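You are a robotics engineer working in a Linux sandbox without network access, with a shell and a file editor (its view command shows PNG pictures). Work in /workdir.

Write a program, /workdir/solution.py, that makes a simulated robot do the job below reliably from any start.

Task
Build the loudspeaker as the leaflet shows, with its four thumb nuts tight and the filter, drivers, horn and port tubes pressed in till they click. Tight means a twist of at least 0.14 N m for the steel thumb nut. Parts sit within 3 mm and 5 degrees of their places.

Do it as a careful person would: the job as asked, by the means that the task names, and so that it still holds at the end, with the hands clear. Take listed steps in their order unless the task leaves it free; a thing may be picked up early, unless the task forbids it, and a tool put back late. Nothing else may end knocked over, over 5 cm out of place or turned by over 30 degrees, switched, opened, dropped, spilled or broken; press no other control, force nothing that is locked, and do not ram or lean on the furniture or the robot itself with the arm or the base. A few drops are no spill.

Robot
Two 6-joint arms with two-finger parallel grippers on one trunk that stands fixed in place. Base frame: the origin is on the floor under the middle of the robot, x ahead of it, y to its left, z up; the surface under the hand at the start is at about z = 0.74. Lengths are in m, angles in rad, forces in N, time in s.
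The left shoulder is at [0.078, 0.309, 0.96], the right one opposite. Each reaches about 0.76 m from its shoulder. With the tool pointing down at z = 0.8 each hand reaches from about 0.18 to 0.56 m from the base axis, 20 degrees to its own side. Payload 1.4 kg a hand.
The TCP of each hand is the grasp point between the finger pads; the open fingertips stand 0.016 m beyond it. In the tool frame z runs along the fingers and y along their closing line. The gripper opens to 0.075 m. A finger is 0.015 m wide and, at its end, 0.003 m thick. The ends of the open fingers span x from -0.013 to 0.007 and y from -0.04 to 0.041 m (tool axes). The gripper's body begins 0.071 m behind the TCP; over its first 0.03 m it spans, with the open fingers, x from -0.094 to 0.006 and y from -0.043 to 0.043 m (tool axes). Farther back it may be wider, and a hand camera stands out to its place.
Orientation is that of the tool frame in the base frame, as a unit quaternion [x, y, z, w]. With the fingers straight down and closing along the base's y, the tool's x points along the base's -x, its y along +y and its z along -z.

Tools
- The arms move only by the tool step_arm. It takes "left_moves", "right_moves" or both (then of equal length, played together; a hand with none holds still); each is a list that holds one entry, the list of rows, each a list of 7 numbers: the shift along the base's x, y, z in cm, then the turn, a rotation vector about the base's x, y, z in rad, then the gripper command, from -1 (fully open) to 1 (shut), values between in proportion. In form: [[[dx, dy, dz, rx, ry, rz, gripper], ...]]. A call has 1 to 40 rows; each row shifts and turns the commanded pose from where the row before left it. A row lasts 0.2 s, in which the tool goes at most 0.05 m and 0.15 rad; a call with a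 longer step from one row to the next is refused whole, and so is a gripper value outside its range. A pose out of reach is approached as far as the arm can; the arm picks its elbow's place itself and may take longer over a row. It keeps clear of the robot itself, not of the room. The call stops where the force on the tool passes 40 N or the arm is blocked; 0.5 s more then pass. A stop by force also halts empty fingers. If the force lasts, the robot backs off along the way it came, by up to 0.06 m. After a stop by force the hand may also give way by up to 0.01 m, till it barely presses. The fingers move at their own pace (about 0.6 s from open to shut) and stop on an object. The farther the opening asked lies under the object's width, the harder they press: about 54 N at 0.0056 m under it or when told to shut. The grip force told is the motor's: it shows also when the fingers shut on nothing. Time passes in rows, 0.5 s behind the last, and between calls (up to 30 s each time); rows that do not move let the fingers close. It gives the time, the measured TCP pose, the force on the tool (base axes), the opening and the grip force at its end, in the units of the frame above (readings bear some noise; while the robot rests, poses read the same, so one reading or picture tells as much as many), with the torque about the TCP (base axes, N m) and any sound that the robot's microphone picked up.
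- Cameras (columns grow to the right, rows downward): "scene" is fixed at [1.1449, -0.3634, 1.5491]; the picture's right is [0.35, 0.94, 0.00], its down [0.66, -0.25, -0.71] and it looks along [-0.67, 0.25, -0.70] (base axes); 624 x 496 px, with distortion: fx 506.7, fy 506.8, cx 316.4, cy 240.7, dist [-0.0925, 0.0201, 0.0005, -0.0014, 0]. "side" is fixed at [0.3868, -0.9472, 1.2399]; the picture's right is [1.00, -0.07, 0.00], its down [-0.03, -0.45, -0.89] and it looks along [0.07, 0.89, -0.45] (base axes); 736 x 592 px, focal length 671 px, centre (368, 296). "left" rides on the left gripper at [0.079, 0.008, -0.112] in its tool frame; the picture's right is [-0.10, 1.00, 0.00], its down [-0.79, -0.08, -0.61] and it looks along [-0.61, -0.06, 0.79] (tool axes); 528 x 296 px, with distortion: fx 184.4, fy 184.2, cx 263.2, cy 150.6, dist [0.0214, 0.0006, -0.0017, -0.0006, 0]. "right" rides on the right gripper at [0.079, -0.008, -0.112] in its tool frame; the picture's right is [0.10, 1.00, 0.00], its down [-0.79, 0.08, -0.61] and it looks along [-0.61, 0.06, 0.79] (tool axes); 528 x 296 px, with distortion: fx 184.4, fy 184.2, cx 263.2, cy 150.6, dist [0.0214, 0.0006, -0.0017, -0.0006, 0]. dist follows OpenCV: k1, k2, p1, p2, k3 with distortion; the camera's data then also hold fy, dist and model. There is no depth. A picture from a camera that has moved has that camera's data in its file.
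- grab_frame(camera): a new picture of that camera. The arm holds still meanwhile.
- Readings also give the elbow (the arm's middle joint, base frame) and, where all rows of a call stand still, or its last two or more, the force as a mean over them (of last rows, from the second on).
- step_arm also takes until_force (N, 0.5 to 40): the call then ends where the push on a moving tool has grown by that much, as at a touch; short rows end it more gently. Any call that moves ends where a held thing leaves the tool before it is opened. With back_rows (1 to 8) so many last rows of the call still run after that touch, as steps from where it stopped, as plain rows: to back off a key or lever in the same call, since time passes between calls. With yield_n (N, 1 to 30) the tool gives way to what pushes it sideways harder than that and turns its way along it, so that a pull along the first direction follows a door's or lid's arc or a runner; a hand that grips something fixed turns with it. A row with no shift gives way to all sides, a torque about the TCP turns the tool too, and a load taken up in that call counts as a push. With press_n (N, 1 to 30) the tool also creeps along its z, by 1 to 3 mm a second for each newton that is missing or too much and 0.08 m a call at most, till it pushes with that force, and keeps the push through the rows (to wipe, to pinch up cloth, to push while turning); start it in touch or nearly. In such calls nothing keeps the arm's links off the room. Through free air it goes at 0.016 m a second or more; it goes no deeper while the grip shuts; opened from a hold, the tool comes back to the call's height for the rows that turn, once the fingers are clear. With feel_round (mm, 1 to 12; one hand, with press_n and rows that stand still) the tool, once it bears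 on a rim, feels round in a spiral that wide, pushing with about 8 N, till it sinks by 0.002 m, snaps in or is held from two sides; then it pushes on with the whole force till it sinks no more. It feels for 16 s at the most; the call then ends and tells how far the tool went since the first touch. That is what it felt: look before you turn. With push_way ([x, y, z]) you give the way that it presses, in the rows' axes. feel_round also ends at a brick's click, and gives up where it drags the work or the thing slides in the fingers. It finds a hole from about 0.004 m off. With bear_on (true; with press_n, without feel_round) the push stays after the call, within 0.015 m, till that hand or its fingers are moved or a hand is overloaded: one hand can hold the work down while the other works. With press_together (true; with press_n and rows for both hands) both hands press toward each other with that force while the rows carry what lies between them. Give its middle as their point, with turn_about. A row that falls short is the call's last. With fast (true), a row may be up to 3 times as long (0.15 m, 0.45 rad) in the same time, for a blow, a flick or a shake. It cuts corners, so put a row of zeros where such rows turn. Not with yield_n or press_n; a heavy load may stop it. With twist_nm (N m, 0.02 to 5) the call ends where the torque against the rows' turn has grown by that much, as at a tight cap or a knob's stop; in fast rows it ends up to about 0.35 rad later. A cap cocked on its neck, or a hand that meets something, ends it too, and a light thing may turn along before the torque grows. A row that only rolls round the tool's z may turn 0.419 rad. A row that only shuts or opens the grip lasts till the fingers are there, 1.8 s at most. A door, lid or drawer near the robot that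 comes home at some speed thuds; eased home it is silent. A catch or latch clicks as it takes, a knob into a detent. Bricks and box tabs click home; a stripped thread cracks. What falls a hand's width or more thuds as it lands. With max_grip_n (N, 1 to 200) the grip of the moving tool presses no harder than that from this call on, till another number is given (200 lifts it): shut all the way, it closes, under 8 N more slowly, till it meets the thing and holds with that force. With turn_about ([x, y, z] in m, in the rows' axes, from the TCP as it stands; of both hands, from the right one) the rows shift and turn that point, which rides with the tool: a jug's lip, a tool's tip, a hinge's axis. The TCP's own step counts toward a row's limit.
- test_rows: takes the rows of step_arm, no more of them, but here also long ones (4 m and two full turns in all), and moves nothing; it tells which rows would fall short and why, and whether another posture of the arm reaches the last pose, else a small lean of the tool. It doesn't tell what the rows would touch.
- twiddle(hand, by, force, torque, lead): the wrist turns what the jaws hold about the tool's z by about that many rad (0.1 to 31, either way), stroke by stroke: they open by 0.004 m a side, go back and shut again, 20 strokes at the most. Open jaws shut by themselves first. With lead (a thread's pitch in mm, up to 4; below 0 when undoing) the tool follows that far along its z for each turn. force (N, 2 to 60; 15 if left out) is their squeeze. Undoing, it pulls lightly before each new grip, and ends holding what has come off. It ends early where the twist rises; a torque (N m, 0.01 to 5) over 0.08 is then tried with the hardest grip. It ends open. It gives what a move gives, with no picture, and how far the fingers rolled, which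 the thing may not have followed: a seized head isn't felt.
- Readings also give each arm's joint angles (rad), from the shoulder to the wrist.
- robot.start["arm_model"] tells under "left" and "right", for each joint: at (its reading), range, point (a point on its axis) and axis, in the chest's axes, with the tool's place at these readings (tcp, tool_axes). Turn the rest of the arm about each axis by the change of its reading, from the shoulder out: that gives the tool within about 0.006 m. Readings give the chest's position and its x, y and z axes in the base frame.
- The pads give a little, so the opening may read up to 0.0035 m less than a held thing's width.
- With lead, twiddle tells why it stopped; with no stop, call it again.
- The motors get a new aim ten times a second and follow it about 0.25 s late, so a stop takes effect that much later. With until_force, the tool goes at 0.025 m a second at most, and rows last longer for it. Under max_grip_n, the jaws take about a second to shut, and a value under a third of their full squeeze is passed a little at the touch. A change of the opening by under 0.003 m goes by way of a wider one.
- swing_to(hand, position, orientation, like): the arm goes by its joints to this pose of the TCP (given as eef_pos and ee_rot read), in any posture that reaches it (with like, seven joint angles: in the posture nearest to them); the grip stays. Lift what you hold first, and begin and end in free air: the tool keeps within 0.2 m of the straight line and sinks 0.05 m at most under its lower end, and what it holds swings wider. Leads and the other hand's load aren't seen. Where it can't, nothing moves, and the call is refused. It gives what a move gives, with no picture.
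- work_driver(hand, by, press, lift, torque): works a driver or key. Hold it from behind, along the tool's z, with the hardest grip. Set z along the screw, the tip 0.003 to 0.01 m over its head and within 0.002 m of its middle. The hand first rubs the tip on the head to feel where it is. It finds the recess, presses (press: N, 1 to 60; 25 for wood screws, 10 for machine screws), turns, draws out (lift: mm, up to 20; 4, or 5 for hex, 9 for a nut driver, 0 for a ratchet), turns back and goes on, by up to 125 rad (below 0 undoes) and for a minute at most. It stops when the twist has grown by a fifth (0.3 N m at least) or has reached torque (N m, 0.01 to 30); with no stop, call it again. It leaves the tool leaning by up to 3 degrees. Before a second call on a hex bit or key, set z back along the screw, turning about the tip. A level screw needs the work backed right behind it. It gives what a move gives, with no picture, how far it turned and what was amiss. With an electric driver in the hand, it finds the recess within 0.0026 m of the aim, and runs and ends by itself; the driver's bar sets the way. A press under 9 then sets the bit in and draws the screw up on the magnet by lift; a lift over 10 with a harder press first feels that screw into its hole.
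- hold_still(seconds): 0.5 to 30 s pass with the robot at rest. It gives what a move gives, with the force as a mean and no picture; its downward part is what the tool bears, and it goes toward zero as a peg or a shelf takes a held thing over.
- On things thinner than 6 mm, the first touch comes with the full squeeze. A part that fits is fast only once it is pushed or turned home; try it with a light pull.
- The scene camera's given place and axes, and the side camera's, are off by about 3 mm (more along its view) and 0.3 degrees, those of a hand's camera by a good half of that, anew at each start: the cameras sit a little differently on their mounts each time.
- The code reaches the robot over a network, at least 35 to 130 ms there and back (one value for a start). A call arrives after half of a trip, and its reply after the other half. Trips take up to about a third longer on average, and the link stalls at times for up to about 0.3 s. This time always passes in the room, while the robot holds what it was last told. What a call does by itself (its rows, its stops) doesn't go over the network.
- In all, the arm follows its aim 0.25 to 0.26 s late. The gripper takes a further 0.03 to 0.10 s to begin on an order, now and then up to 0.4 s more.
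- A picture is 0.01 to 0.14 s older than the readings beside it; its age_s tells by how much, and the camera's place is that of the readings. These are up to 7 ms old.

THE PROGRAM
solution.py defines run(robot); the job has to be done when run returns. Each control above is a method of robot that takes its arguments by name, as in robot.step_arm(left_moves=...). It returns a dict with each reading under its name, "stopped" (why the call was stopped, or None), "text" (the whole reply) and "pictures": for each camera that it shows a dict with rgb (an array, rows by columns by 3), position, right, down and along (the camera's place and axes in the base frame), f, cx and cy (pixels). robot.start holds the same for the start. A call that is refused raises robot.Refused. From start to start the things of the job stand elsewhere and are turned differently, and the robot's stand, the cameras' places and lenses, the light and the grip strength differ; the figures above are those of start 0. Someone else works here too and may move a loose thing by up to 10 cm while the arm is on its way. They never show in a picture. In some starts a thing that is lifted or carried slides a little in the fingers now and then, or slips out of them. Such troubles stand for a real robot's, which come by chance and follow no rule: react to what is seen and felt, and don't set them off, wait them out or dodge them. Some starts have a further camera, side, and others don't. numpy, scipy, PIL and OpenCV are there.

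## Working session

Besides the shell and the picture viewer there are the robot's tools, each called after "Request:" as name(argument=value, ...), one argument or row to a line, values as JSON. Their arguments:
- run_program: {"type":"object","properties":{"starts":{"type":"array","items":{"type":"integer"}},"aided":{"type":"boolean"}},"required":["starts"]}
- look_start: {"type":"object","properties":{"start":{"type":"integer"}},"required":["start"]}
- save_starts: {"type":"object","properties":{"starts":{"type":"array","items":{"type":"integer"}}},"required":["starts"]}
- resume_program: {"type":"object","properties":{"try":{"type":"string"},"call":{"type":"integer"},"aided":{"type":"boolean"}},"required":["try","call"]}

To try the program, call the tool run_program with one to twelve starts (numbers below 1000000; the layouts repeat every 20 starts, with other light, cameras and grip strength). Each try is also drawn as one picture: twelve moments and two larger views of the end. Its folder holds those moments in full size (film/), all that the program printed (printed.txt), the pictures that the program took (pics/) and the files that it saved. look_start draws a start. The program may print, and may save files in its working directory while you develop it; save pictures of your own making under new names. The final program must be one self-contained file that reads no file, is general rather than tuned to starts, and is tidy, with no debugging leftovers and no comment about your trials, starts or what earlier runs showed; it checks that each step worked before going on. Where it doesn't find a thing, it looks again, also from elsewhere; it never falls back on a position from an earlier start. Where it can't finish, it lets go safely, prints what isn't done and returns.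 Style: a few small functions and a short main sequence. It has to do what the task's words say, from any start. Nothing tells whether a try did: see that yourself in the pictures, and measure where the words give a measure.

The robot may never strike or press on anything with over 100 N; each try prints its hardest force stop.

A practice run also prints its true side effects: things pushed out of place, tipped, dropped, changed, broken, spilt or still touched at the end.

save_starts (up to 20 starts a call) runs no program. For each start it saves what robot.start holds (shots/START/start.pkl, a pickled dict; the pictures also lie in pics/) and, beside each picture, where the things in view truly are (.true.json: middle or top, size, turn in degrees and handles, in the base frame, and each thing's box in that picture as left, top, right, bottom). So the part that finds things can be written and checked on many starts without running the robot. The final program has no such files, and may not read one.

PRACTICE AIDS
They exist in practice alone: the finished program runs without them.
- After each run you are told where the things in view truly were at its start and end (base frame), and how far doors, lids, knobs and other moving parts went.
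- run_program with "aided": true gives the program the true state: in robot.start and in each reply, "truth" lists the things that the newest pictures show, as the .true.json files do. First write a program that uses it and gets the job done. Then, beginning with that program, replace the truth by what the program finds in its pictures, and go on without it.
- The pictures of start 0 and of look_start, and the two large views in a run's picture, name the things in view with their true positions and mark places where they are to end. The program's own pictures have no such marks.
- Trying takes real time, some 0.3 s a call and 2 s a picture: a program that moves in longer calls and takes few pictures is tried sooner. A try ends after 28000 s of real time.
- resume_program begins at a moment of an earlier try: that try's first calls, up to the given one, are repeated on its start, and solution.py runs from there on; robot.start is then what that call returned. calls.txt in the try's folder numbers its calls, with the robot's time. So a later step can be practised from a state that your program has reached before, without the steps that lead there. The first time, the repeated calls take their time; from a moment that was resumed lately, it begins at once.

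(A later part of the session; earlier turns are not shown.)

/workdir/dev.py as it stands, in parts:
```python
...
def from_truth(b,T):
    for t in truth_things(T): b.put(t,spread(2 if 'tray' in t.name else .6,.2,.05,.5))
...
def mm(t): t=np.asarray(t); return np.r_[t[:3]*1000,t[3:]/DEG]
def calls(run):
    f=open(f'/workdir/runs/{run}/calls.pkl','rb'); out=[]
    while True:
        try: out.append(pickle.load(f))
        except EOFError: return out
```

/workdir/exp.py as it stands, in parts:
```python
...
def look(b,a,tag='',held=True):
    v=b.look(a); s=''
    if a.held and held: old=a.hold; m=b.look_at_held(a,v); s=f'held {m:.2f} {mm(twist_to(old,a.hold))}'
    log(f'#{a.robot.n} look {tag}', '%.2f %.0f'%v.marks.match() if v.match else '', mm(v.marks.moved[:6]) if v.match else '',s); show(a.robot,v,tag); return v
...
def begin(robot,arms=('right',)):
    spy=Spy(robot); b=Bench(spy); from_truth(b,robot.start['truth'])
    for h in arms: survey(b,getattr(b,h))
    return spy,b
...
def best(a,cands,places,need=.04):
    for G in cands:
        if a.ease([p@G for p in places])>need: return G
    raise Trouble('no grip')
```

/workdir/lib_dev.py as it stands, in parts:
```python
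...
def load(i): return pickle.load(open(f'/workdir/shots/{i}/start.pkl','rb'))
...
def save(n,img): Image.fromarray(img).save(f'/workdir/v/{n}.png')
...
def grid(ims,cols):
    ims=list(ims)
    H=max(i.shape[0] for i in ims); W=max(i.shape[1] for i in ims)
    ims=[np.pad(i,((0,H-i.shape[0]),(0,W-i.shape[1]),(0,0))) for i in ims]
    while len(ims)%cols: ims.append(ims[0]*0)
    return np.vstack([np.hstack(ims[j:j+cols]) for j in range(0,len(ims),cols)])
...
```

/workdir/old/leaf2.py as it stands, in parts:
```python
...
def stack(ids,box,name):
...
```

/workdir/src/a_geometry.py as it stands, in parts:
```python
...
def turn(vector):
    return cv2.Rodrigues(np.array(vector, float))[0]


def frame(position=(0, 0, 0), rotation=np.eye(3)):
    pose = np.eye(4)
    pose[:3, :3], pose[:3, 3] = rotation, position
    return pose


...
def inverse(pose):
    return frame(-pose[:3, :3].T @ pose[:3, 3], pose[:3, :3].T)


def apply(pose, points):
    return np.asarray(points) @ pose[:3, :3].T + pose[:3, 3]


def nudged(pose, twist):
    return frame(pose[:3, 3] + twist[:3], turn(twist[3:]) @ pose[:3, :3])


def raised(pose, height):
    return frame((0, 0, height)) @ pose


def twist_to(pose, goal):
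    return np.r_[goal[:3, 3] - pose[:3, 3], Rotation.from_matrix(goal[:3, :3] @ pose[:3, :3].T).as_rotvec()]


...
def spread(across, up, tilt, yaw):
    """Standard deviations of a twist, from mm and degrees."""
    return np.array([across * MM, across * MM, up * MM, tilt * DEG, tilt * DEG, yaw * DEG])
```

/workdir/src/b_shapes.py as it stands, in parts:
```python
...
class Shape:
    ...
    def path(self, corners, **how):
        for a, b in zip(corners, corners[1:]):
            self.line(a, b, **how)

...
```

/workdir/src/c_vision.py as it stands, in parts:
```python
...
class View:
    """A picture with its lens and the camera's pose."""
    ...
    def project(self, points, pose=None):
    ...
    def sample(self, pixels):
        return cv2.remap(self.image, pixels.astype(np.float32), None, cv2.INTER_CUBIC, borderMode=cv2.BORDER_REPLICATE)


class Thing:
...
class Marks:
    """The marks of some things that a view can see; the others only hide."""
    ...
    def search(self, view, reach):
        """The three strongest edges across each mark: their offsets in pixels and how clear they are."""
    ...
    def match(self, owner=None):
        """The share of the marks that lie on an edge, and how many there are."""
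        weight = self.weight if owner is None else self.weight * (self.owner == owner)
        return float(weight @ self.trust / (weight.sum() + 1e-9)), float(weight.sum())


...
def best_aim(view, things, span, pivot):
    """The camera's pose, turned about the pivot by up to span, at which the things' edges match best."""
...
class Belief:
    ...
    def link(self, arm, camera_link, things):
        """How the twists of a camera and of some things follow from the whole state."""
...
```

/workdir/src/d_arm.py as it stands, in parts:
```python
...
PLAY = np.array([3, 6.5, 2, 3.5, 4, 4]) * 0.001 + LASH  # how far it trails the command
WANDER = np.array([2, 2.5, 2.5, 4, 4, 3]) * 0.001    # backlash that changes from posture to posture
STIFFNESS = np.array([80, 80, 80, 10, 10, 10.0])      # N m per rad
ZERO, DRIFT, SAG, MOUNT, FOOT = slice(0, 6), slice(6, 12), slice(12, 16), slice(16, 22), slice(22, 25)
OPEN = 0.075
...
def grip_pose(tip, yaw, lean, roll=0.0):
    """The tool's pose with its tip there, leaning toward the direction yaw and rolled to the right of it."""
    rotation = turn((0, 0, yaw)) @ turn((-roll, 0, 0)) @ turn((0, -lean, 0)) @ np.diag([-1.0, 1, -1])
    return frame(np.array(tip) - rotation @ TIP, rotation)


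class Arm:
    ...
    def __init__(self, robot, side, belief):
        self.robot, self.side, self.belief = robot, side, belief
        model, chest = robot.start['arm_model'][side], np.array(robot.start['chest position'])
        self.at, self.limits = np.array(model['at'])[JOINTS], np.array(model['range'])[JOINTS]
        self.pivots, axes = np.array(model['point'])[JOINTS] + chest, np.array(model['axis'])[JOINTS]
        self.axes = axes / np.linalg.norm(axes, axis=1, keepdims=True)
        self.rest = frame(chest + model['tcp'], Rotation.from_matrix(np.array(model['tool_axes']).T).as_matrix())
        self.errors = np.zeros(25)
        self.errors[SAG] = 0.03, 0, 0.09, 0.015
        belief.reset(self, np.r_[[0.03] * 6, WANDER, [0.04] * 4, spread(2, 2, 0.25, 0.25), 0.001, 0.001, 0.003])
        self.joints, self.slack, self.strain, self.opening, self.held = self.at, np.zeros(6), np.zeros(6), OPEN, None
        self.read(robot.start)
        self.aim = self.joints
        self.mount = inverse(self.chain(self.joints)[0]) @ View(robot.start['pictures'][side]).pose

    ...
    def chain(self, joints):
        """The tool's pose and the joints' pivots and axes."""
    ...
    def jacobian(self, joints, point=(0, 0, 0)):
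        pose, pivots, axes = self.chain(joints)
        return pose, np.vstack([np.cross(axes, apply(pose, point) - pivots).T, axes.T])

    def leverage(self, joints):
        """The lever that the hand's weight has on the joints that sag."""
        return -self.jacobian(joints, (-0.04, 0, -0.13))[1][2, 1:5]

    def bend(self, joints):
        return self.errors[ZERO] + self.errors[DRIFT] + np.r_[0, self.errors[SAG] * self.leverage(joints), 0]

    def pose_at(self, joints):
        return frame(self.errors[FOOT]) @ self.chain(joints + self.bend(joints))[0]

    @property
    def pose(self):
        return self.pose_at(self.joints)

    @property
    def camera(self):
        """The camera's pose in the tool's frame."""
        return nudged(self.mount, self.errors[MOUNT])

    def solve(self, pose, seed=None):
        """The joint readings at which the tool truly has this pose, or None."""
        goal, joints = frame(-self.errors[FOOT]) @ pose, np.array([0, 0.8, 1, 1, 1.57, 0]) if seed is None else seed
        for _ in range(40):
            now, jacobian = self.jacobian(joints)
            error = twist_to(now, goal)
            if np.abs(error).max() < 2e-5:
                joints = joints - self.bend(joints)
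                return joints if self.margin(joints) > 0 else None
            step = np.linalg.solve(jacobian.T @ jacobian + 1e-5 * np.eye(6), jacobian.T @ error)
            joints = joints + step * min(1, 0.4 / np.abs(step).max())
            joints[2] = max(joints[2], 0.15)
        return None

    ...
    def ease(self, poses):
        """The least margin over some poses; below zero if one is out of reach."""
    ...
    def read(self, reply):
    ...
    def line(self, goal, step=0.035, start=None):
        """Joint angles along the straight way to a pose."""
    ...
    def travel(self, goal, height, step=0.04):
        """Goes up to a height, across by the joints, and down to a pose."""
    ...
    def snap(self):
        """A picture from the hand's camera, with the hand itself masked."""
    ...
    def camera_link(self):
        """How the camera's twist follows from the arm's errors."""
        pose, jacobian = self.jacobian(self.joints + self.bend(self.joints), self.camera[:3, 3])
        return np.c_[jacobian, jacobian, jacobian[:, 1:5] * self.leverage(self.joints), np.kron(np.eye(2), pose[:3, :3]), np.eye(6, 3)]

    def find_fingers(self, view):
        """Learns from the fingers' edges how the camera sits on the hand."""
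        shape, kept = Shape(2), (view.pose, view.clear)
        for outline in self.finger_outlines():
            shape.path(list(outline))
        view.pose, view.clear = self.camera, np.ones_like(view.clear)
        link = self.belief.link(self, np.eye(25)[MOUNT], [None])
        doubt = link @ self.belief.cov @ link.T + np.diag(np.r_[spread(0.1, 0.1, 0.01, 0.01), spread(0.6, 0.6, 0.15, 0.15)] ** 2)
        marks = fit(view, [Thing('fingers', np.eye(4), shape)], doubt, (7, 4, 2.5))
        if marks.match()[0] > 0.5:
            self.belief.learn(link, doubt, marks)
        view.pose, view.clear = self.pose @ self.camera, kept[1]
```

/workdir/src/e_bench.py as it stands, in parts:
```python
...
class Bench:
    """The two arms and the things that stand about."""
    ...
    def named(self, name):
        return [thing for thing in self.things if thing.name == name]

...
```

View /workdir/v/a.png

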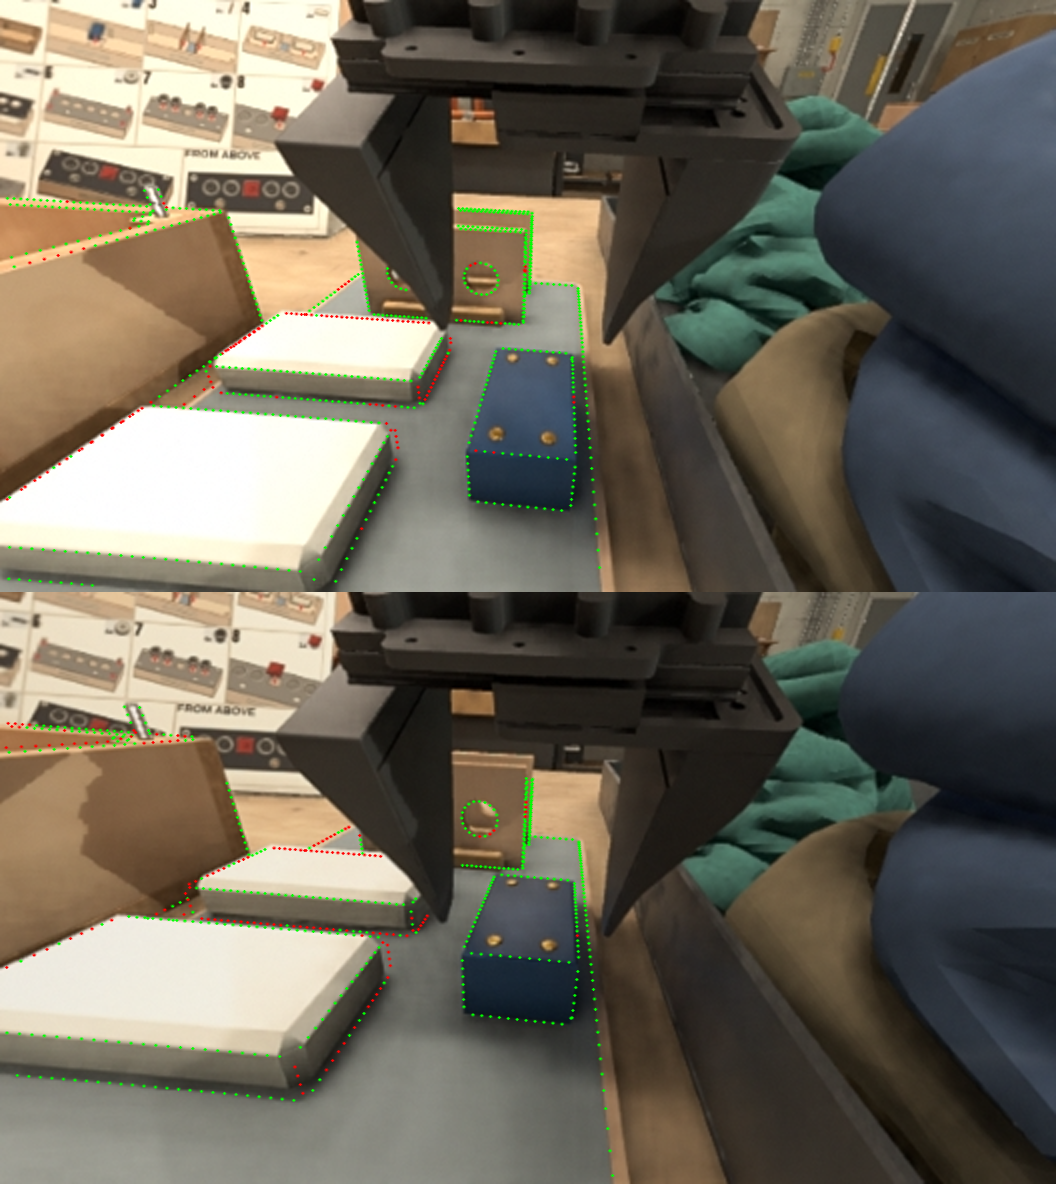

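```bash
cd /workdir && cp solution.py old/exp007.py && cat > solution.py <<'EOF'
import sys,os; sys.path.insert(0,'/workdir')
from exp import *
def run(robot):
    spy,b=begin(robot); a=b.right; rng=np.random.default_rng(1); a.opening=.075; k=0
    while k<36:
        p=np.array([rng.uniform(.36,.62),rng.uniform(-.47,.02),rng.uniform(.865,.93)])
        if p[1]<-.33 and p[0]<.58: p[2]=rng.uniform(.82,.88)
        G=grip_pose(p,rng.uniform(-90,90)*DEG,rng.uniform(0,38)*DEG,rng.choice([0,0,rng.uniform(-20,20)])*DEG)
        if a.ease([G,raised(G,.03)])<.03: continue
        v=View(robot.start['pictures']['right']); v.pose=G@a.camera; v.clear[203:,100:430]=0
        if v.pose[2,3]<.88 or v.pose[1,3]<-.5 or Marks(v,[t for t in b.things if t.name not in('pad','right tray')]).weight.sum()<350: continue
        a.travel(G,.9); a.snap(); k+=1
EOF
```

```text
(no output)
```

Request:
run_program(
  starts=[1,7,8,9],
  aided=true,
)

```text
start 1: the program ran to its end; ended at 138 s after 78 calls; force stops 0; side effects: none; picture: runs/008_start1/film.png
truly, at the start (base frame, m): plywood speaker cabinet middle [0.545, -0.083, 0.787], turned -90.0 degrees; plywood brace middle [0.623, -0.405, 0.78], turned -90.0 degrees; felt pad middle [0.563, -0.368, 0.758], turned -90.0 degrees; plywood brace middle [0.67, -0.405, 0.78], turned -90.0 degrees; felt pad middle [0.487, -0.368, 0.758], turned -90.0 degrees; speaker baffle middle [0.389, -0.074, 0.768], turned -91.0 degrees; filter module middle [0.525, -0.469, 0.761], turned -90.0 degrees; steel thumb nut middle [0.419, -0.333, 0.754], turned -90.0 degrees; steel thumb nut middle [0.419, -0.381, 0.754], turned -90.0 degrees; steel thumb nut middle [0.419, -0.429, 0.754], turned -90.0 degrees; steel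 thumb nut middle [0.419, -0.477, 0.754], turned -90.0 degrees; cone driver middle [0.472, 0.197, 0.77], turned -90.0 degrees; cone driver middle [0.472, 0.287, 0.77], turned -90.0 degrees; cone driver middle [0.567, 0.197, 0.77], turned -90.0 degrees; cone driver middle [0.567, 0.287, 0.77], turned -90.0 degrees; treble horn middle [0.667, 0.242, 0.77], turned -90.0 degrees
truly, at the end (base frame, m): plywood speaker cabinet middle [0.545, -0.083, 0.787], turned -90.0 degrees; plywood brace middle [0.623, -0.405, 0.78], turned -90.0 degrees; felt pad middle [0.563, -0.368, 0.758], turned -90.0 degrees; plywood brace middle [0.67, -0.405, 0.78], turned -90.0 degrees; felt pad middle [0.487, -0.368, 0.758], turned -90.0 degrees; speaker baffle middle [0.389, -0.074, 0.768], turned -91.0 degrees; filter module middle [0.525, -0.469, 0.761], turned -90.0 degrees; steel thumb nut middle [0.419, -0.333, 0.754], turned -90.0 degrees; steel thumb nut middle [0.419, -0.381, 0.754], turned -90.0 degrees; steel thumb nut middle [0.419, -0.429, 0.754], turned -90.0 degrees; steel thumb nut middle [0.419, -0.477, 0.754], turned -90.0 degrees; cone driver middle [0.472, 0.197, 0.77], turned -90.0 degrees; cone driver middle [0.472, 0.287, 0.77], turned -90.0 degrees; cone driver middle [0.567, 0.197, 0.77], turned -90.0 degrees; cone driver middle [0.567, 0.287, 0.77], turned -90.0 degrees; treble horn middle [0.667, 0.242, 0.77], turned -90.0 degrees

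start 7: the program ran to its end; ended at 138 s after 78 calls; force stops 0; side effects: none; picture: runs/008_start7/film.png
truly, at the start (base frame, m): plywood speaker cabinet middle [0.541, -0.073, 0.787], turned -90.0 degrees; plywood brace middle [0.62, -0.407, 0.78], turned -89.0 degrees; felt pad middle [0.559, -0.372, 0.758], turned -89.0 degrees; plywood brace middle [0.667, -0.406, 0.78], turned -89.0 degrees; felt pad middle [0.483, -0.374, 0.758], turned -89.0 degrees; speaker baffle middle [0.383, -0.08, 0.768], turned -90.0 degrees; filter module middle [0.524, -0.474, 0.761], turned -89.0 degrees; steel thumb nut middle [0.414, -0.34, 0.754], turned -89.0 degrees; steel thumb nut middle [0.416, -0.388, 0.754], turned -89.0 degrees; steel thumb nut middle [0.417, -0.436, 0.754], turned -89.0 degrees; steel thumb nut middle [0.418, -0.484, 0.754], turned -89.0 degrees; cone driver middle [0.457, 0.203, 0.77], turned -91.0 degrees; cone driver middle [0.459, 0.293, 0.77], turned -91.0 degrees; cone driver middle [0.552, 0.201, 0.77], turned -91.0 degrees; cone driver middle [0.554, 0.291, 0.77], turned -91.0 degrees; treble horn middle [0.653, 0.245, 0.77], turned -91.0 degrees
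truly, at the end (base frame, m): plywood speaker cabinet middle [0.541, -0.073, 0.787], turned -90.0 degrees; plywood brace middle [0.62, -0.407, 0.78], turned -89.0 degrees; felt pad middle [0.559, -0.372, 0.758], turned -89.0 degrees; plywood brace middle [0.667, -0.406, 0.78], turned -89.0 degrees; felt pad middle [0.483, -0.374, 0.758], turned -89.0 degrees; speaker baffle middle [0.383, -0.08, 0.768], turned -90.0 degrees; filter module middle [0.524, -0.474, 0.761], turned -89.0 degrees; steel thumb nut middle [0.414, -0.34, 0.754], turned -89.0 degrees; steel thumb nut middle [0.416, -0.388, 0.754], turned -89.0 degrees; steel thumb nut middle [0.417, -0.436, 0.754], turned -89.0 degrees; steel thumb nut middle [0.418, -0.484, 0.754], turned -89.0 degrees; cone driver middle [0.457, 0.203, 0.77], turned -91.0 degrees; cone driver middle [0.459, 0.293, 0.77], turned -91.0 degrees; cone driver middle [0.552, 0.201, 0.77], turned -91.0 degrees; cone driver middle [0.554, 0.291, 0.77], turned -91.0 degrees; treble horn middle [0.653, 0.245, 0.77], turned -91.0 degrees

start 8: the program ran to its end; ended at 140 s after 78 calls; force stops 0; side effects: none; picture: runs/008_start8/film.png
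truly, at the start (base frame, m): plywood speaker cabinet middle [0.542, -0.073, 0.787], turned -90.0 degrees; plywood brace middle [0.623, -0.405, 0.78], turned -90.0 degrees; felt pad middle [0.563, -0.368, 0.758], turned -90.0 degrees; plywood brace middle [0.67, -0.405, 0.78], turned -90.0 degrees; felt pad middle [0.487, -0.368, 0.758], turned -90.0 degrees; speaker baffle middle [0.39, -0.077, 0.768], turned -89.0 degrees; filter module middle [0.525, -0.469, 0.761], turned -90.0 degrees; steel thumb nut middle [0.419, -0.333, 0.754], turned -90.0 degrees; steel thumb nut middle [0.419, -0.381, 0.754], turned -90.0 degrees; steel thumb nut middle [0.419, -0.429, 0.754], turned -90.0 degrees; steel thumb nut middle [0.419, -0.477, 0.754], turned -90.0 degrees; cone driver middle [0.45, 0.205, 0.77], turned -90.0 degrees; cone driver middle [0.45, 0.295, 0.77], turned -90.0 degrees; cone driver middle [0.545, 0.205, 0.77], turned -90.0 degrees; cone driver middle [0.545, 0.295, 0.77], turned -90.0 degrees; treble horn middle [0.645, 0.25, 0.77], turned -90.0 degrees
truly, at the end (base frame, m): plywood speaker cabinet middle [0.542, -0.073, 0.787], turned -90.0 degrees; plywood brace middle [0.623, -0.405, 0.78], turned -90.0 degrees; felt pad middle [0.563, -0.368, 0.758], turned -90.0 degrees; plywood brace middle [0.67, -0.405, 0.78], turned -90.0 degrees; felt pad middle [0.487, -0.368, 0.758], turned -90.0 degrees; speaker baffle middle [0.39, -0.077, 0.768], turned -89.0 degrees; filter module middle [0.525, -0.469, 0.761], turned -90.0 degrees; steel thumb nut middle [0.419, -0.333, 0.754], turned -90.0 degrees; steel thumb nut middle [0.419, -0.381, 0.754], turned -90.0 degrees; steel thumb nut middle [0.419, -0.429, 0.754], turned -90.0 degrees; steel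 thumb nut middle [0.419, -0.477, 0.754], turned -90.0 degrees; cone driver middle [0.45, 0.205, 0.77], turned -90.0 degrees; cone driver middle [0.45, 0.295, 0.77], turned -90.0 degrees; cone driver middle [0.545, 0.205, 0.77], turned -90.0 degrees; cone driver middle [0.545, 0.295, 0.77], turned -90.0 degrees; treble horn middle [0.645, 0.25, 0.77], turned -90.0 degrees

start 9: the program ran to its end; ended at 138 s after 78 calls; force stops 0; side effects: none; picture: runs/008_start9/film.png
truly, at the start (base frame, m): plywood speaker cabinet middle [0.55, -0.08, 0.787], turned -90.0 degrees; plywood brace middle [0.623, -0.405, 0.78], turned -90.0 degrees; felt pad middle [0.563, -0.368, 0.758], turned -90.0 degrees; plywood brace middle [0.67, -0.405, 0.78], turned -90.0 degrees; felt pad middle [0.487, -0.368, 0.758], turned -90.0 degrees; speaker baffle middle [0.383, -0.08, 0.768], turned -90.0 degrees; filter module middle [0.525, -0.469, 0.761], turned -90.0 degrees; steel thumb nut middle [0.419, -0.333, 0.754], turned -90.0 degrees; steel thumb nut middle [0.419, -0.381, 0.754], turned -90.0 degrees; steel thumb nut middle [0.419, -0.429, 0.754], turned -90.0 degrees; steel thumb nut middle [0.419, -0.477, 0.754], turned -90.0 degrees; cone driver middle [0.45, 0.205, 0.77], turned -90.0 degrees; cone driver middle [0.45, 0.295, 0.77], turned -90.0 degrees; cone driver middle [0.545, 0.205, 0.77], turned -90.0 degrees; cone driver middle [0.545, 0.295, 0.77], turned -90.0 degrees; treble horn middle [0.645, 0.25, 0.77], turned -90.0 degrees
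truly, at the end (base frame, m): plywood speaker cabinet middle [0.55, -0.08, 0.787], turned -90.0 degrees; plywood brace middle [0.623, -0.405, 0.78], turned -90.0 degrees; felt pad middle [0.563, -0.368, 0.758], turned -90.0 degrees; plywood brace middle [0.67, -0.405, 0.78], turned -90.0 degrees; felt pad middle [0.487, -0.368, 0.758], turned -90.0 degrees; speaker baffle middle [0.383, -0.08, 0.768], turned -90.0 degrees; filter module middle [0.525, -0.469, 0.761], turned -90.0 degrees; steel thumb nut middle [0.419, -0.333, 0.754], turned -90.0 degrees; steel thumb nut middle [0.419, -0.381, 0.754], turned -90.0 degrees; steel thumb nut middle [0.419, -0.429, 0.754], turned -90.0 degrees; steel thumb nut middle [0.419, -0.477, 0.754], turned -90.0 degrees; cone driver middle [0.45, 0.205, 0.77], turned -90.0 degrees; cone driver middle [0.45, 0.295, 0.77], turned -90.0 degrees; cone driver middle [0.545, 0.205, 0.77], turned -90.0 degrees; cone driver middle [0.545, 0.295, 0.77], turned -90.0 degrees; treble horn middle [0.645, 0.25, 0.77], turned -90.0 degrees
```

```bash
cd /workdir && cat > freefit.py <<'EOF'
from dev import *
out={}
for s in (1,7,8,9):
    C=calls(f'008_start{s}'); r=type('R',(),{})(); r.start=C[0][2]
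    b=Bench(r); a=b.right; from_truth(b,r.start['truth']); n=0; L=[]; prev=a.joints
    for name,k,rep in C[1:]:
        n+=1
        if name!='grab_frame': prev=a.joints; a.read(rep); raw=rep; continue
        a.robot=type('R',(),{'grab_frame':lambda s,camera:rep})(); v=a.snap()
        if n<7: a.find_fingers(v); b.look(a,v); v=a.snap()
        p=v.pose; best=None
        for start in (p,best_aim(v,b.things,.06,apply(a.pose,(0,0,-.2)))):
            th=[Thing(t.name,t.pose) for t in b.things if t.name!='pad']; oth=b.named('pad')
            D=block_diag(np.diag(spread(10,10,2,2)**2),*[np.diag(spread(.3,.1,.01,.1)**2)]*len(th))
            v.pose=start; m=fit(v,th,D,(7,7,4,2.5),oth,[p]+[t.pose for t in th])
            if best is None or m.match()[0]>best[0]: best=(m.match()[0],v.pose.copy(),m.doubt[:6,:6],m.moved[:6])
        L.append(dict(q=a.joints,dq=a.joints-prev,cam=best[1],cov=best[2],match=best[0],moved=best[3],told=View(rep['pictures']['right']).pose))
    a.robot=None; out[s]=(a,L); print(s,np.round([l['match'] for l in L],2).tolist()); print(np.std([mm(l['moved']) for l in L],0),np.abs([mm(l['moved']) for l in L]).max(0))
pickle.dump(out,open('free.pkl','wb'))
EOF
time python freefit.py
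cat > t.py <<'EOF'
from dev import *
D=pickle.load(open('free.pkl','rb'))
def design(a,l,model):
    a.joints=q=l['q']; link=a.camera_link(); J=link[:,:6]; cols=[J,link[:,SAG],link[:,MOUNT],link[:,FOOT]]; sd=[[.05]*6,[.04]*4,spread(2,2,.25,.25),[.001,.001,.003]]
    q0=np.array([0,.7,1.3,.8,1.57,0]); pose,piv,ax=a.chain(q); cam=apply(pose,a.camera[:3,3])
    if 'gain' in model: cols+=[J*(q-q0)]; sd+=[[.03]*6]
    if 'sin' in model: cols+=[J*np.sin(q),J*np.cos(q)]; sd+=[[.03]*12]
    if 'sin2' in model: cols+=[J*np.sin(2*q),J*np.cos(2*q)]; sd+=[[.01]*12]
    if 'lash' in model: cols+=[J[:,3:]*np.tanh(np.array([a.leverage(q)[2]-.02,a.leverage(q)[3],0])/.005)]; sd+=[[.01]*3]
    if 'dir' in model: cols+=[J*np.sign(l['dq'])]; sd+=[[.005]*6]
    if 'tilt' in model or 'len' in model:
        R=np.eye(3)
        for i in range(7):
            P=piv[min(i,5)]
            if 'tilt' in model: cols+=[np.vstack([np.cross(R.T,cam-P).T,R])]; sd+=[[.01]*3]
            if 'len' in model: cols+=[np.vstack([R,0*R])]; sd+=[[.003]*3]
            if i<6: R=turn(ax[i]*(q[i]-a.at[i]))@R
    return np.hstack(cols),np.concatenate(sd)
np.set_printoptions(precision=2)
for model in ('', 'gain','sin','sin sin2','lash','dir','tilt','len','tilt len','gain tilt len'):
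  txt=''
  for s,(a,L) in D.items():
    L=[l for l in L if l['match']>.7]; A=[];y=[];W=[]
    for l in L:
        X,sd=design(a,l,model.split()); A.append(X); y.append(twist_to(a.pose@a.camera,l['cam']))
        J=X[:,:6]; W.append(np.linalg.inv(l['cov']+J@np.diag(WANDER**2)@J.T*.3+np.diag(spread(.3,.3,.05,.05)**2)))
    H=sum(X.T@w@X for X,w in zip(A,W))+np.diag(1/sd**2); g=sum(X.T@w@v for X,w,v in zip(A,W,y))
    res=np.array([v-X@np.linalg.solve(H-X.T@w@X,g-X.T@w@v) for X,w,v in zip(A,W,y)])
    txt+=f' | {s}: %.2f mm %.2f deg'%(np.sqrt((res[:,:3]**2).mean())*1e3,np.sqrt((res[:,3:]**2).mean())/DEG)
    if model in('gain',): print('    ',s,(np.linalg.solve(H,g)*1e3).round(0)[6:])
  print('%-14s'%model,txt)
EOF
python t.py
```

```text
1 [0.82, 0.81, 0.84, 0.82, 0.79, 0.83, 0.8, 0.85, 0.8, 0.83, 0.82, 0.85, 0.82, 0.82, 0.83, 0.82, 0.81, 0.81, 0.8, 0.82, 0.79, 0.83, 0.81, 0.81, 0.82, 0.8, 0.83, 0.82, 0.82, 0.83, 0.81, 0.81, 0.81, 0.8, 0.81, 0.81, 0.81, 0.85, 0.77]
[1.4 1.9 1.7 0.3 0.2 0.2] [3.7 3.4 4.1 0.7 0.8 0.7]
7 [0.81, 0.79, 0.84, 0.81, 0.76, 0.83, 0.8, 0.85, 0.77, 0.79, 0.84, 0.77, 0.8, 0.81, 0.77, 0.8, 0.81, 0.78, 0.74, 0.85, 0.83, 0.79, 0.8, 0.79, 0.75, 0.81, 0.83, 0.8, 0.78, 0.78, 0.8, 0.81, 0.78, 0.78, 0.82, 0.82, 0.75, 0.82, 0.8]
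[0.7 1.  1.  0.2 0.2 0.1] [1.8 2.3 2.4 0.6 0.4 0.4]
8 [0.74, 0.75, 0.73, 0.72, 0.73, 0.74, 0.74, 0.77, 0.76, 0.74, 0.73, 0.77, 0.71, 0.73, 0.76, 0.73, 0.75, 0.73, 0.73, 0.71, 0.71, 0.77, 0.73, 0.76, 0.74, 0.76, 0.75, 0.75, 0.71, 0.76, 0.7, 0.76, 0.74, 0.72, 0.74, 0.76, 0.72, 0.78, 0.72]
[1.  1.4 1.3 0.4 0.2 0.2] [2.3 3.7 3.1 0.8 0.6 0.4]
9 [0.83, 0.82, 0.84, 0.84, 0.8, 0.85, 0.84, 0.84, 0.83, 0.84, 0.83, 0.86, 0.84, 0.84, 0.85, 0.82, 0.8, 0.84, 0.84, 0.83, 0.82, 0.87, 0.83, 0.83, 0.85, 0.85, 0.86, 0.84, 0.83, 0.83, 0.82, 0.85, 0.83, 0.81, 0.82, 0.84, 0.84, 0.84, 0.8]
[0.9 1.3 1.5 0.3 0.2 0.2] [2.6 2.2 3.7 0.7 0.6 0.7]Traceback (most recent call last):
  File "/workdir/freefit.py", line 19, in <module>
    pickle.dump(out,open('free.pkl','wb'))
    ~~~~~~~~~~~^^^^^^^^^^^^^^^^^^^^^^^^^^^
_pickle.PicklingError: Can't pickle <class '__main__.R'>: attribute lookup R on __main__ failed

real	0m55.391s
user	0m54.840s
sys	0m0.476s
Traceback (most recent call last):
  File "/workdir/t.py", line 2, in <module>
    D=pickle.load(open('free.pkl','rb'))
EOFError: Ran out of input
```

```bash
cd /workdir && sed -i 's/a.robot=None; out/a.robot=b.left.robot=None; out/; s/print(s,np.round.*tolist()); //' freefit.py && python freefit.py >/dev/null && python t.py
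```

```text
                | 1: 0.74 mm 0.25 deg | 7: 0.61 mm 0.15 deg | 8: 0.73 mm 0.28 deg | 9: 0.76 mm 0.21 deg
     1 [ 2. 41. -8. -8. -0.  0.  1. -2. -0.  0.  5. -3. -0. -2. -1.  0.  7. -7. -0.]
     7 [ -5.  11.   5.  -3.   0.   0.   0.   1.  -1.  -0.  -3.   0.   2.  -0.   2.  -0.   5. -10.  -0.]
     8 [-14.  40.  13.  -7.   0.   1.  -1.   1.  -1.  -0.   3.   1.   2.  -0.   1.   2.  11.  -7.  -1.]
     9 [ -5.  54. -13.  -6.  -0.   0.   1.  -1.   1.  -0.   3.  -2.   1.  -3.  -1.  -0.   7.  -8.  -1.]
gain            | 1: 0.76 mm 0.24 deg | 7: 0.62 mm 0.14 deg | 8: 0.74 mm 0.27 deg | 9: 0.78 mm 0.19 deg
sin             | 1: 0.73 mm 0.25 deg | 7: 0.61 mm 0.14 deg | 8: 0.72 mm 0.27 deg | 9: 0.76 mm 0.19 deg
sin sin2        | 1: 0.75 mm 0.25 deg | 7: 0.62 mm 0.14 deg | 8: 0.73 mm 0.28 deg | 9: 0.78 mm 0.20 deg
lash            | 1: 0.74 mm 0.25 deg | 7: 0.61 mm 0.15 deg | 8: 0.73 mm 0.28 deg | 9: 0.75 mm 0.21 deg
dir             | 1: 0.71 mm 0.23 deg | 7: 0.59 mm 0.14 deg | 8: 0.75 mm 0.26 deg | 9: 0.75 mm 0.19 deg
tilt            | 1: 0.58 mm 0.13 deg | 7: 0.59 mm 0.13 deg | 8: 0.62 mm 0.14 deg | 9: 0.53 mm 0.13 deg
len             | 1: 0.74 mm 0.25 deg | 7: 0.63 mm 0.15 deg | 8: 0.75 mm 0.28 deg | 9: 0.75 mm 0.21 deg
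tilt len        | 1: 0.56 mm 0.13 deg | 7: 0.60 mm 0.13 deg | 8: 0.64 mm 0.14 deg | 9: 0.53 mm 0.13 deg
gain tilt len   | 1: 0.57 mm 0.11 deg | 7: 0.60 mm 0.12 deg | 8: 0.64 mm 0.12 deg | 9: 0.54 mm 0.12 deg
```

```bash
cd /workdir && cat > t.py <<'EOF'
from dev import *
D=pickle.load(open('free.pkl','rb'))
def design(a,q,tilts):
    a.joints=q; link=a.camera_link(); J=link[:,:6]; cols=[J,link[:,SAG],link[:,MOUNT],link[:,FOOT]]; sd=[[.05]*6,[.04]*4,spread(2,2,.25,.25),[.001,.001,.003]]
    pose,piv,ax=a.chain(q); cam=apply(pose,a.camera[:3,3]); R=np.eye(3)
    for i in range(7):
        P=piv[min(i,5)]
        if i in tilts: cols+=[np.vstack([np.cross(R.T,cam-P).T,R])]; sd+=[[.01]*3]
        if i==6 and 'tcp' in tilts: Rt=pose[:3,:3]; cols+=[np.vstack([np.cross(Rt.T,cam-pose[:3,3]).T,Rt])]; sd+=[[.01]*3]
        if i==6 and 'cam' in tilts: Rt=pose[:3,:3]; cols+=[np.vstack([0*Rt,Rt])]; sd+=[[.01]*3]
        if i<6: R=turn(ax[i]*(q[i]-a.at[i]))@R
    return np.hstack(cols),np.concatenate(sd)
np.set_printoptions(precision=2)
for model in ([],[0],[1],[2],[3],[4],[5],[6],['tcp'],['cam'],[0,6],[4,6],[5,6],[0,5,6],range(7)):
  txt=''
  for s,(a,L) in D.items():
    L=[l for l in L if l['match']>.7]; A=[];y=[];W=[]
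    for l in L:
        X,sd=design(a,l['q'],model); A.append(X); y.append(twist_to(a.pose@a.camera,l['cam']))
        J=X[:,:6]; W.append(np.linalg.inv(l['cov']+J@np.diag(WANDER**2)@J.T*.3+np.diag(spread(.3,.3,.05,.05)**2)))
    H=sum(X.T@w@X for X,w in zip(A,W))+np.diag(1/sd**2); g=sum(X.T@w@v for X,w,v in zip(A,W,y))
    res=np.array([v-X@np.linalg.solve(H-X.T@w@X,g-X.T@w@v) for X,w,v in zip(A,W,y)])
    txt+=f' | {s}: %.2f mm %.2f deg'%(np.sqrt((res[:,:3]**2).mean())*1e3,np.sqrt((res[:,3:]**2).mean())/DEG)
    if model==[6] or model==['cam']: print('    ',s,((np.linalg.solve(H,g)+np.r_[a.errors[:6],a.errors[12:],0,0,0])*1e3).round(0))
  print('%-14s'%str(model),txt)
EOF
python t.py
```

```text
[]              | 1: 0.74 mm 0.25 deg | 7: 0.61 mm 0.15 deg | 8: 0.73 mm 0.28 deg | 9: 0.76 mm 0.21 deg
[0]             | 1: 0.56 mm 0.13 deg | 7: 0.57 mm 0.13 deg | 8: 0.63 mm 0.15 deg | 9: 0.53 mm 0.13 deg
[1]             | 1: 0.75 mm 0.25 deg | 7: 0.61 mm 0.15 deg | 8: 0.73 mm 0.28 deg | 9: 0.77 mm 0.21 deg
[2]             | 1: 0.76 mm 0.25 deg | 7: 0.61 mm 0.15 deg | 8: 0.73 mm 0.28 deg | 9: 0.77 mm 0.21 deg
[3]             | 1: 0.79 mm 0.22 deg | 7: 0.62 mm 0.15 deg | 8: 0.75 mm 0.25 deg | 9: 0.78 mm 0.19 deg
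[4]             | 1: 0.76 mm 0.25 deg | 7: 0.62 mm 0.15 deg | 8: 0.73 mm 0.28 deg | 9: 0.77 mm 0.21 deg
[5]             | 1: 0.76 mm 0.25 deg | 7: 0.61 mm 0.15 deg | 8: 0.74 mm 0.28 deg | 9: 0.77 mm 0.21 deg
     1 [-12. -18.  -0.  23. -31.  99.  36.  23.  28.  52.  -1.  -2.   4.   1.   2.   2.   7.  -4.  -2.   3.   2.  -1.]
     7 [ -3. -17.   5. -21.  -8.  -4.  32.   6.  48.  71.  -2.   0.  -1.  -0.  -0.   0.  -3.   0.   0.  -0.   1.   0.]
     8 [  7. -16.  10.  -1.  20. -35.  28.  28.  27.  53.   1.   1.  -2.  -7.   1.  -1.   4.   2.   1.  -3.   1.   5.]
     9 [-21. -17.  -2.  16. -57.  11.  36.  38.  22.  58.   2.  -1.  -3.   1.  -2.   1.   5.  -2.  -1.   3.   4.  -2.]
[6]             | 1: 0.74 mm 0.25 deg | 7: 0.61 mm 0.15 deg | 8: 0.73 mm 0.28 deg | 9: 0.76 mm 0.21 deg
['tcp']         | 1: 0.74 mm 0.25 deg | 7: 0.61 mm 0.15 deg | 8: 0.73 mm 0.28 deg | 9: 0.76 mm 0.21 deg
     1 [-12. -18.  -1.  23. -31.  99.  36.  23.  28.  52.  -1.  -2.   4.   1.   1.   2.   7.  -4.  -2.  -3.   3.   1.]
     7 [ -3. -17.   5. -21.  -8.  -2.  32.   6.  48.  71.  -2.  -0.  -1.  -0.  -0.   0.  -3.   0.   0.   0.   1.  -2.]
     8 [  7. -16.  10.  -1.  21. -37.  28.  28.  27.  53.   1.   0.  -2.  -7.   2.  -1.   4.   2.   1.   3.   1.  -4.]
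     9 [-21. -17.  -2.  16. -57.  12.  36.  38.  23.  58.   2.  -1.  -3.   1.  -2.   1.   5.  -2.  -1.  -3.   4.   1.]
['cam']         | 1: 0.74 mm 0.25 deg | 7: 0.61 mm 0.15 deg | 8: 0.73 mm 0.28 deg | 9: 0.76 mm 0.21 deg
[0, 6]          | 1: 0.56 mm 0.13 deg | 7: 0.57 mm 0.13 deg | 8: 0.63 mm 0.15 deg | 9: 0.53 mm 0.13 deg
[4, 6]          | 1: 0.76 mm 0.25 deg | 7: 0.62 mm 0.15 deg | 8: 0.73 mm 0.28 deg | 9: 0.77 mm 0.21 deg
[5, 6]          | 1: 0.76 mm 0.25 deg | 7: 0.61 mm 0.15 deg | 8: 0.74 mm 0.28 deg | 9: 0.77 mm 0.21 deg
[0, 5, 6]       | 1: 0.56 mm 0.13 deg | 7: 0.57 mm 0.13 deg | 8: 0.62 mm 0.15 deg | 9: 0.53 mm 0.13 deg
range(0, 7)     | 1: 0.58 mm 0.13 deg | 7: 0.59 mm 0.13 deg | 8: 0.62 mm 0.14 deg | 9: 0.53 mm 0.13 deg
```

```bash
cd /workdir && sed -i "s/^for model in .*/for model in ([0],):/; s/if model==\[6\] or model==\['cam'\]/if 1/" t.py && python t.py && python - <<'EOF'
import sys; sys.path.insert(0,'/workdir')
from lib_dev import *
for i in (0,1,7,8,9):
    s=load(i); print(i,s['chest position'],s['chest axes'], s['arm_model']['right']['point'][0], s['arm_model']['right']['axis'][0])
EOF
```

```text
     1 [-15.  -4.   4.  24. -37. 100.  32.   8.  42.  82.  -1.  -2.   4.  -1.   4.   2.   8.  -4.  -3.  -3. -17.   3.]
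     7 [ -3. -11.   8. -21. -10.  -4.  30.  -2.  54.  83.  -2.   0.  -1.   0.   1.   0.  -3.  -0.  -0.  -1.  -7.  -1.]
     8 [  6.   2.  12.  -0.  18. -41.  25.  23.  36.  86.   1.   1.  -2.  -4.   3.  -1.   5.   2.   1.  -1. -19.   1.]
     9 [-23.  -8.   6.  18. -63.  15.  30.   9.  42.  81.   2.  -1.  -3.  -1.   2.   1.   6.  -3.  -2.  -6. -11.   2.]
[0]             | 1: 0.56 mm 0.13 deg | 7: 0.57 mm 0.13 deg | 8: 0.63 mm 0.15 deg | 9: 0.53 mm 0.13 deg
0 [0.0001, -0.0, 0.9601] [[1.0, 0.0, 0.0], [0.0, 1.0, 0.0], [0.0, 0.0, 1.0]] [0.06, -0.3, -0.0409] [0.0, 0.0, 1.0]
1 [0.0, -0.0001, 0.9598] [[1.0, 0.0, 0.0], [0.0, 1.0, 0.0], [0.0, 0.0, 1.0]] [0.06, -0.3, -0.0409] [0.0, 0.0, 1.0]
7 [0.0, -0.0, 0.9599] [[1.0, 0.0004, 0.0], [-0.0004, 1.0, 0.0], [0.0, 0.0, 1.0]] [0.06, -0.3, -0.0409] [0.0, 0.0, 1.0]
8 [0.0, 0.0001, 0.96] [[1.0, 0.0, 0.0], [0.0, 1.0, 0.0], [0.0, 0.0, 1.0]] [0.06, -0.3, -0.0409] [0.0, 0.0, 1.0]
9 [0.0, -0.0, 0.9601] [[1.0, 0.0, 0.0], [0.0, 1.0, 0.0], [0.0, 0.0, 1.0]] [0.06, -0.3, -0.0409] [0.0, 0.0, 1.0]
```

```bash
cd /workdir
python - <<'EOF'
p='/workdir/src/d_arm.py'; s=open(p).read()
s=s.replace("slice(22, 25)","slice(22, 28)").replace("np.zeros(25)","np.zeros(28)").replace("np.eye(25)","np.eye(28)")
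s=s.replace("self.errors[SAG] = 0.03, 0, 0.09, 0.015","self.errors[SAG] = 0.03, 0.01, 0.043, 0.082")
s=s.replace("np.r_[[0.03] * 6, WANDER, [0.04] * 4, spread(2, 2, 0.25, 0.25), 0.001, 0.001, 0.003]","np.r_[0.02, 0.02, 0.02, 0.03, 0.04, 0.05, WANDER, [0.015] * 4, spread(2, 2, 0.25, 0.25), spread(5, 3, 0.8, 0.1)]")
s=s.replace("""    def pose_at(self, joints):
        return frame(self.errors[FOOT]) @ self.chain""","""    @property
    def foot(self):
        return nudged(frame(self.pivots[0]), self.errors[FOOT]) @ frame(-self.pivots[0])

    def pose_at(self, joints):
        return self.foot @ self.chain""")
s=s.replace("goal, joints = frame(-self.errors[FOOT]) @ pose,","goal, joints = inverse(self.foot) @ pose,")
s=s.replace("""        return np.c_[jacobian, jacobian, jacobian[:, 1:5] * self.leverage(self.joints), np.kron(np.eye(2), pose[:3, :3]), np.eye(6, 3)]""","""        foot = np.eye(6)
        foot[:3, 3:] = np.cross(np.eye(3), apply(pose, self.camera[:3, 3]) - self.pivots[0]).T
        return np.c_[jacobian, jacobian, jacobian[:, 1:5] * self.leverage(self.joints), np.kron(np.eye(2), pose[:3, :3]), foot]""")
s=s.replace("WANDER = np.array([2, 2.5, 2.5, 4, 4, 3]) * 0.001 ","WANDER = np.array([2, 2, 2, 3, 3, 3]) * 0.001      ")
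open(p,'w').write(s)
EOF
cat > solution.py <<'EOF'
import sys,os; sys.path.insert(0,'/workdir')
from exp import *
def run(robot):
    spy,b=begin(robot); a=b.right; out=[]
    for yaw,lean,o in ((0,0,.075),(90,0,.075),(90,0,0),(-90,0,.04)):
        a.opening=o; a.travel(grip_pose((.42,-.36,.86),yaw*DEG,lean*DEG),.88); look(b,a)
        out.append((a.pose,a.width,spy.grab_frame(camera='side')['pictures']['side']))
    pickle.dump(out,open('hand.pkl','wb'))
EOF
```

```text
(no output)
```

Request:
run_program(
  starts=[0],
  aided=true,
)

```text
start 0: the program ran to its end; ended at 26 s after 18 calls; force stops 0; side effects: none; picture: runs/009_start0/film.png
truly, at the start (base frame, m): plywood speaker cabinet middle [0.557, -0.08, 0.787], turned -94.0 degrees; plywood brace middle [0.623, -0.405, 0.78], turned -90.0 degrees; felt pad middle [0.563, -0.368, 0.758], turned -90.0 degrees; plywood brace middle [0.67, -0.405, 0.78], turned -90.0 degrees; felt pad middle [0.487, -0.368, 0.758], turned -90.0 degrees; speaker baffle middle [0.396, -0.081, 0.768], turned -91.0 degrees; filter module middle [0.525, -0.469, 0.761], turned -90.0 degrees; steel thumb nut middle [0.419, -0.333, 0.754], turned -90.0 degrees; steel thumb nut middle [0.419, -0.381, 0.754], turned -90.0 degrees; steel thumb nut middle [0.419, -0.429, 0.754], turned -90.0 degrees; steel thumb nut middle [0.419, -0.477, 0.754], turned -90.0 degrees; cone driver middle [0.45, 0.205, 0.77], turned -90.0 degrees; cone driver middle [0.45, 0.295, 0.77], turned -90.0 degrees; cone driver middle [0.545, 0.205, 0.77], turned -90.0 degrees; cone driver middle [0.545, 0.295, 0.77], turned -90.0 degrees; treble horn middle [0.645, 0.25, 0.77], turned -90.0 degrees
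truly, at the end (base frame, m): plywood speaker cabinet middle [0.557, -0.08, 0.787], turned -94.0 degrees; plywood brace middle [0.623, -0.405, 0.78], turned -90.0 degrees; felt pad middle [0.563, -0.368, 0.758], turned -90.0 degrees; plywood brace middle [0.67, -0.405, 0.78], turned -90.0 degrees; felt pad middle [0.487, -0.368, 0.758], turned -90.0 degrees; speaker baffle middle [0.396, -0.081, 0.768], turned -91.0 degrees; filter module middle [0.525, -0.469, 0.761], turned -90.0 degrees; steel thumb nut middle [0.419, -0.333, 0.754], turned -90.0 degrees; steel thumb nut middle [0.419, -0.381, 0.754], turned -90.0 degrees; steel thumb nut middle [0.419, -0.429, 0.754], turned -90.0 degrees; steel thumb nut middle [0.419, -0.477, 0.754], turned -90.0 degrees; cone driver middle [0.45, 0.205, 0.77], turned -90.0 degrees; cone driver middle [0.45, 0.295, 0.77], turned -90.0 degrees; cone driver middle [0.545, 0.205, 0.77], turned -90.0 degrees; cone driver middle [0.545, 0.295, 0.77], turned -90.0 degrees; treble horn middle [0.645, 0.25, 0.77], turned -90.0 degrees
```

```bash
cd /workdir && cat runs/009_start0/log.txt | cut -c1-100; cat > t.py <<'EOF'
from dev import *
from lib_dev import save,grid
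O=pickle.load(open('runs/009_start0/hand.pkl','rb')); ims=[]
for i in (0,1,3):
    P,w,pic=O[i]; v=View(pic)
    k=3; u=np.arange(-120,140.1,1/k); z=np.arange(-230,30.1,1/k); U,Z=np.meshgrid(u,z)
    X=np.stack([U,0*U-10,Z],-1) if i==0 else np.stack([0*U+(70 if i==1 else -45),U,Z],-1)
    im=(v.sample(v.project(apply(P,X*MM))).clip(0,255)/255)**.6*255; im=np.ascontiguousarray(im.astype(np.uint8))
    for g in range(-120,141,20): cv2.line(im,(int((g+120)*k),0),(int((g+120)*k),im.shape[0]),(0,200,0) if g else (255,0,0),1); cv2.putText(im,str(g),(int((g+120)*k),12),0,.4,(255,255,0))
    for g in range(-220,31,20): cv2.line(im,(0,int((g+230)*k)),(im.shape[1],int((g+230)*k)),(0,200,0) if g else (255,0,0),1); cv2.putText(im,str(g),(0,int((g+230)*k)),0,.4,(255,255,0))
    ims.append(im)
g=grid(ims,3); save('a',cv2.resize(g,None,fx=.8,fy=.8,interpolation=cv2.INTER_AREA))
EOF
python t.py
```

```text
survey (0.8180466628665103, 1513.730697123684) [-3.8  5.2  3.4 -0.2 -1.4 -2. ]
survey (0.8147644205802479, 1104.0455330947198) [-0.2 -0.8 -0.6  0.  -0.1 -0.1]
survey (0.837046660093805, 744.7527360152565) [-0.6 -0.6  0.3 -0.1 -0.  -0. ]
#8 look  0.83 1043 [ 0.6 -0.  -1.3 -0.1 -0.1  0.1] 
#11 look  0.83 683 [-0.2 -0.3  1.4 -0.2 -0.1 -0.1] 
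#14 look  0.83 699 [ 0.   0.4 -0.   0.1  0.   0.1] 
#17 look  0.82 781 [ 0.8  0.2  0.5  0.2 -0.1 -0. ] 
```

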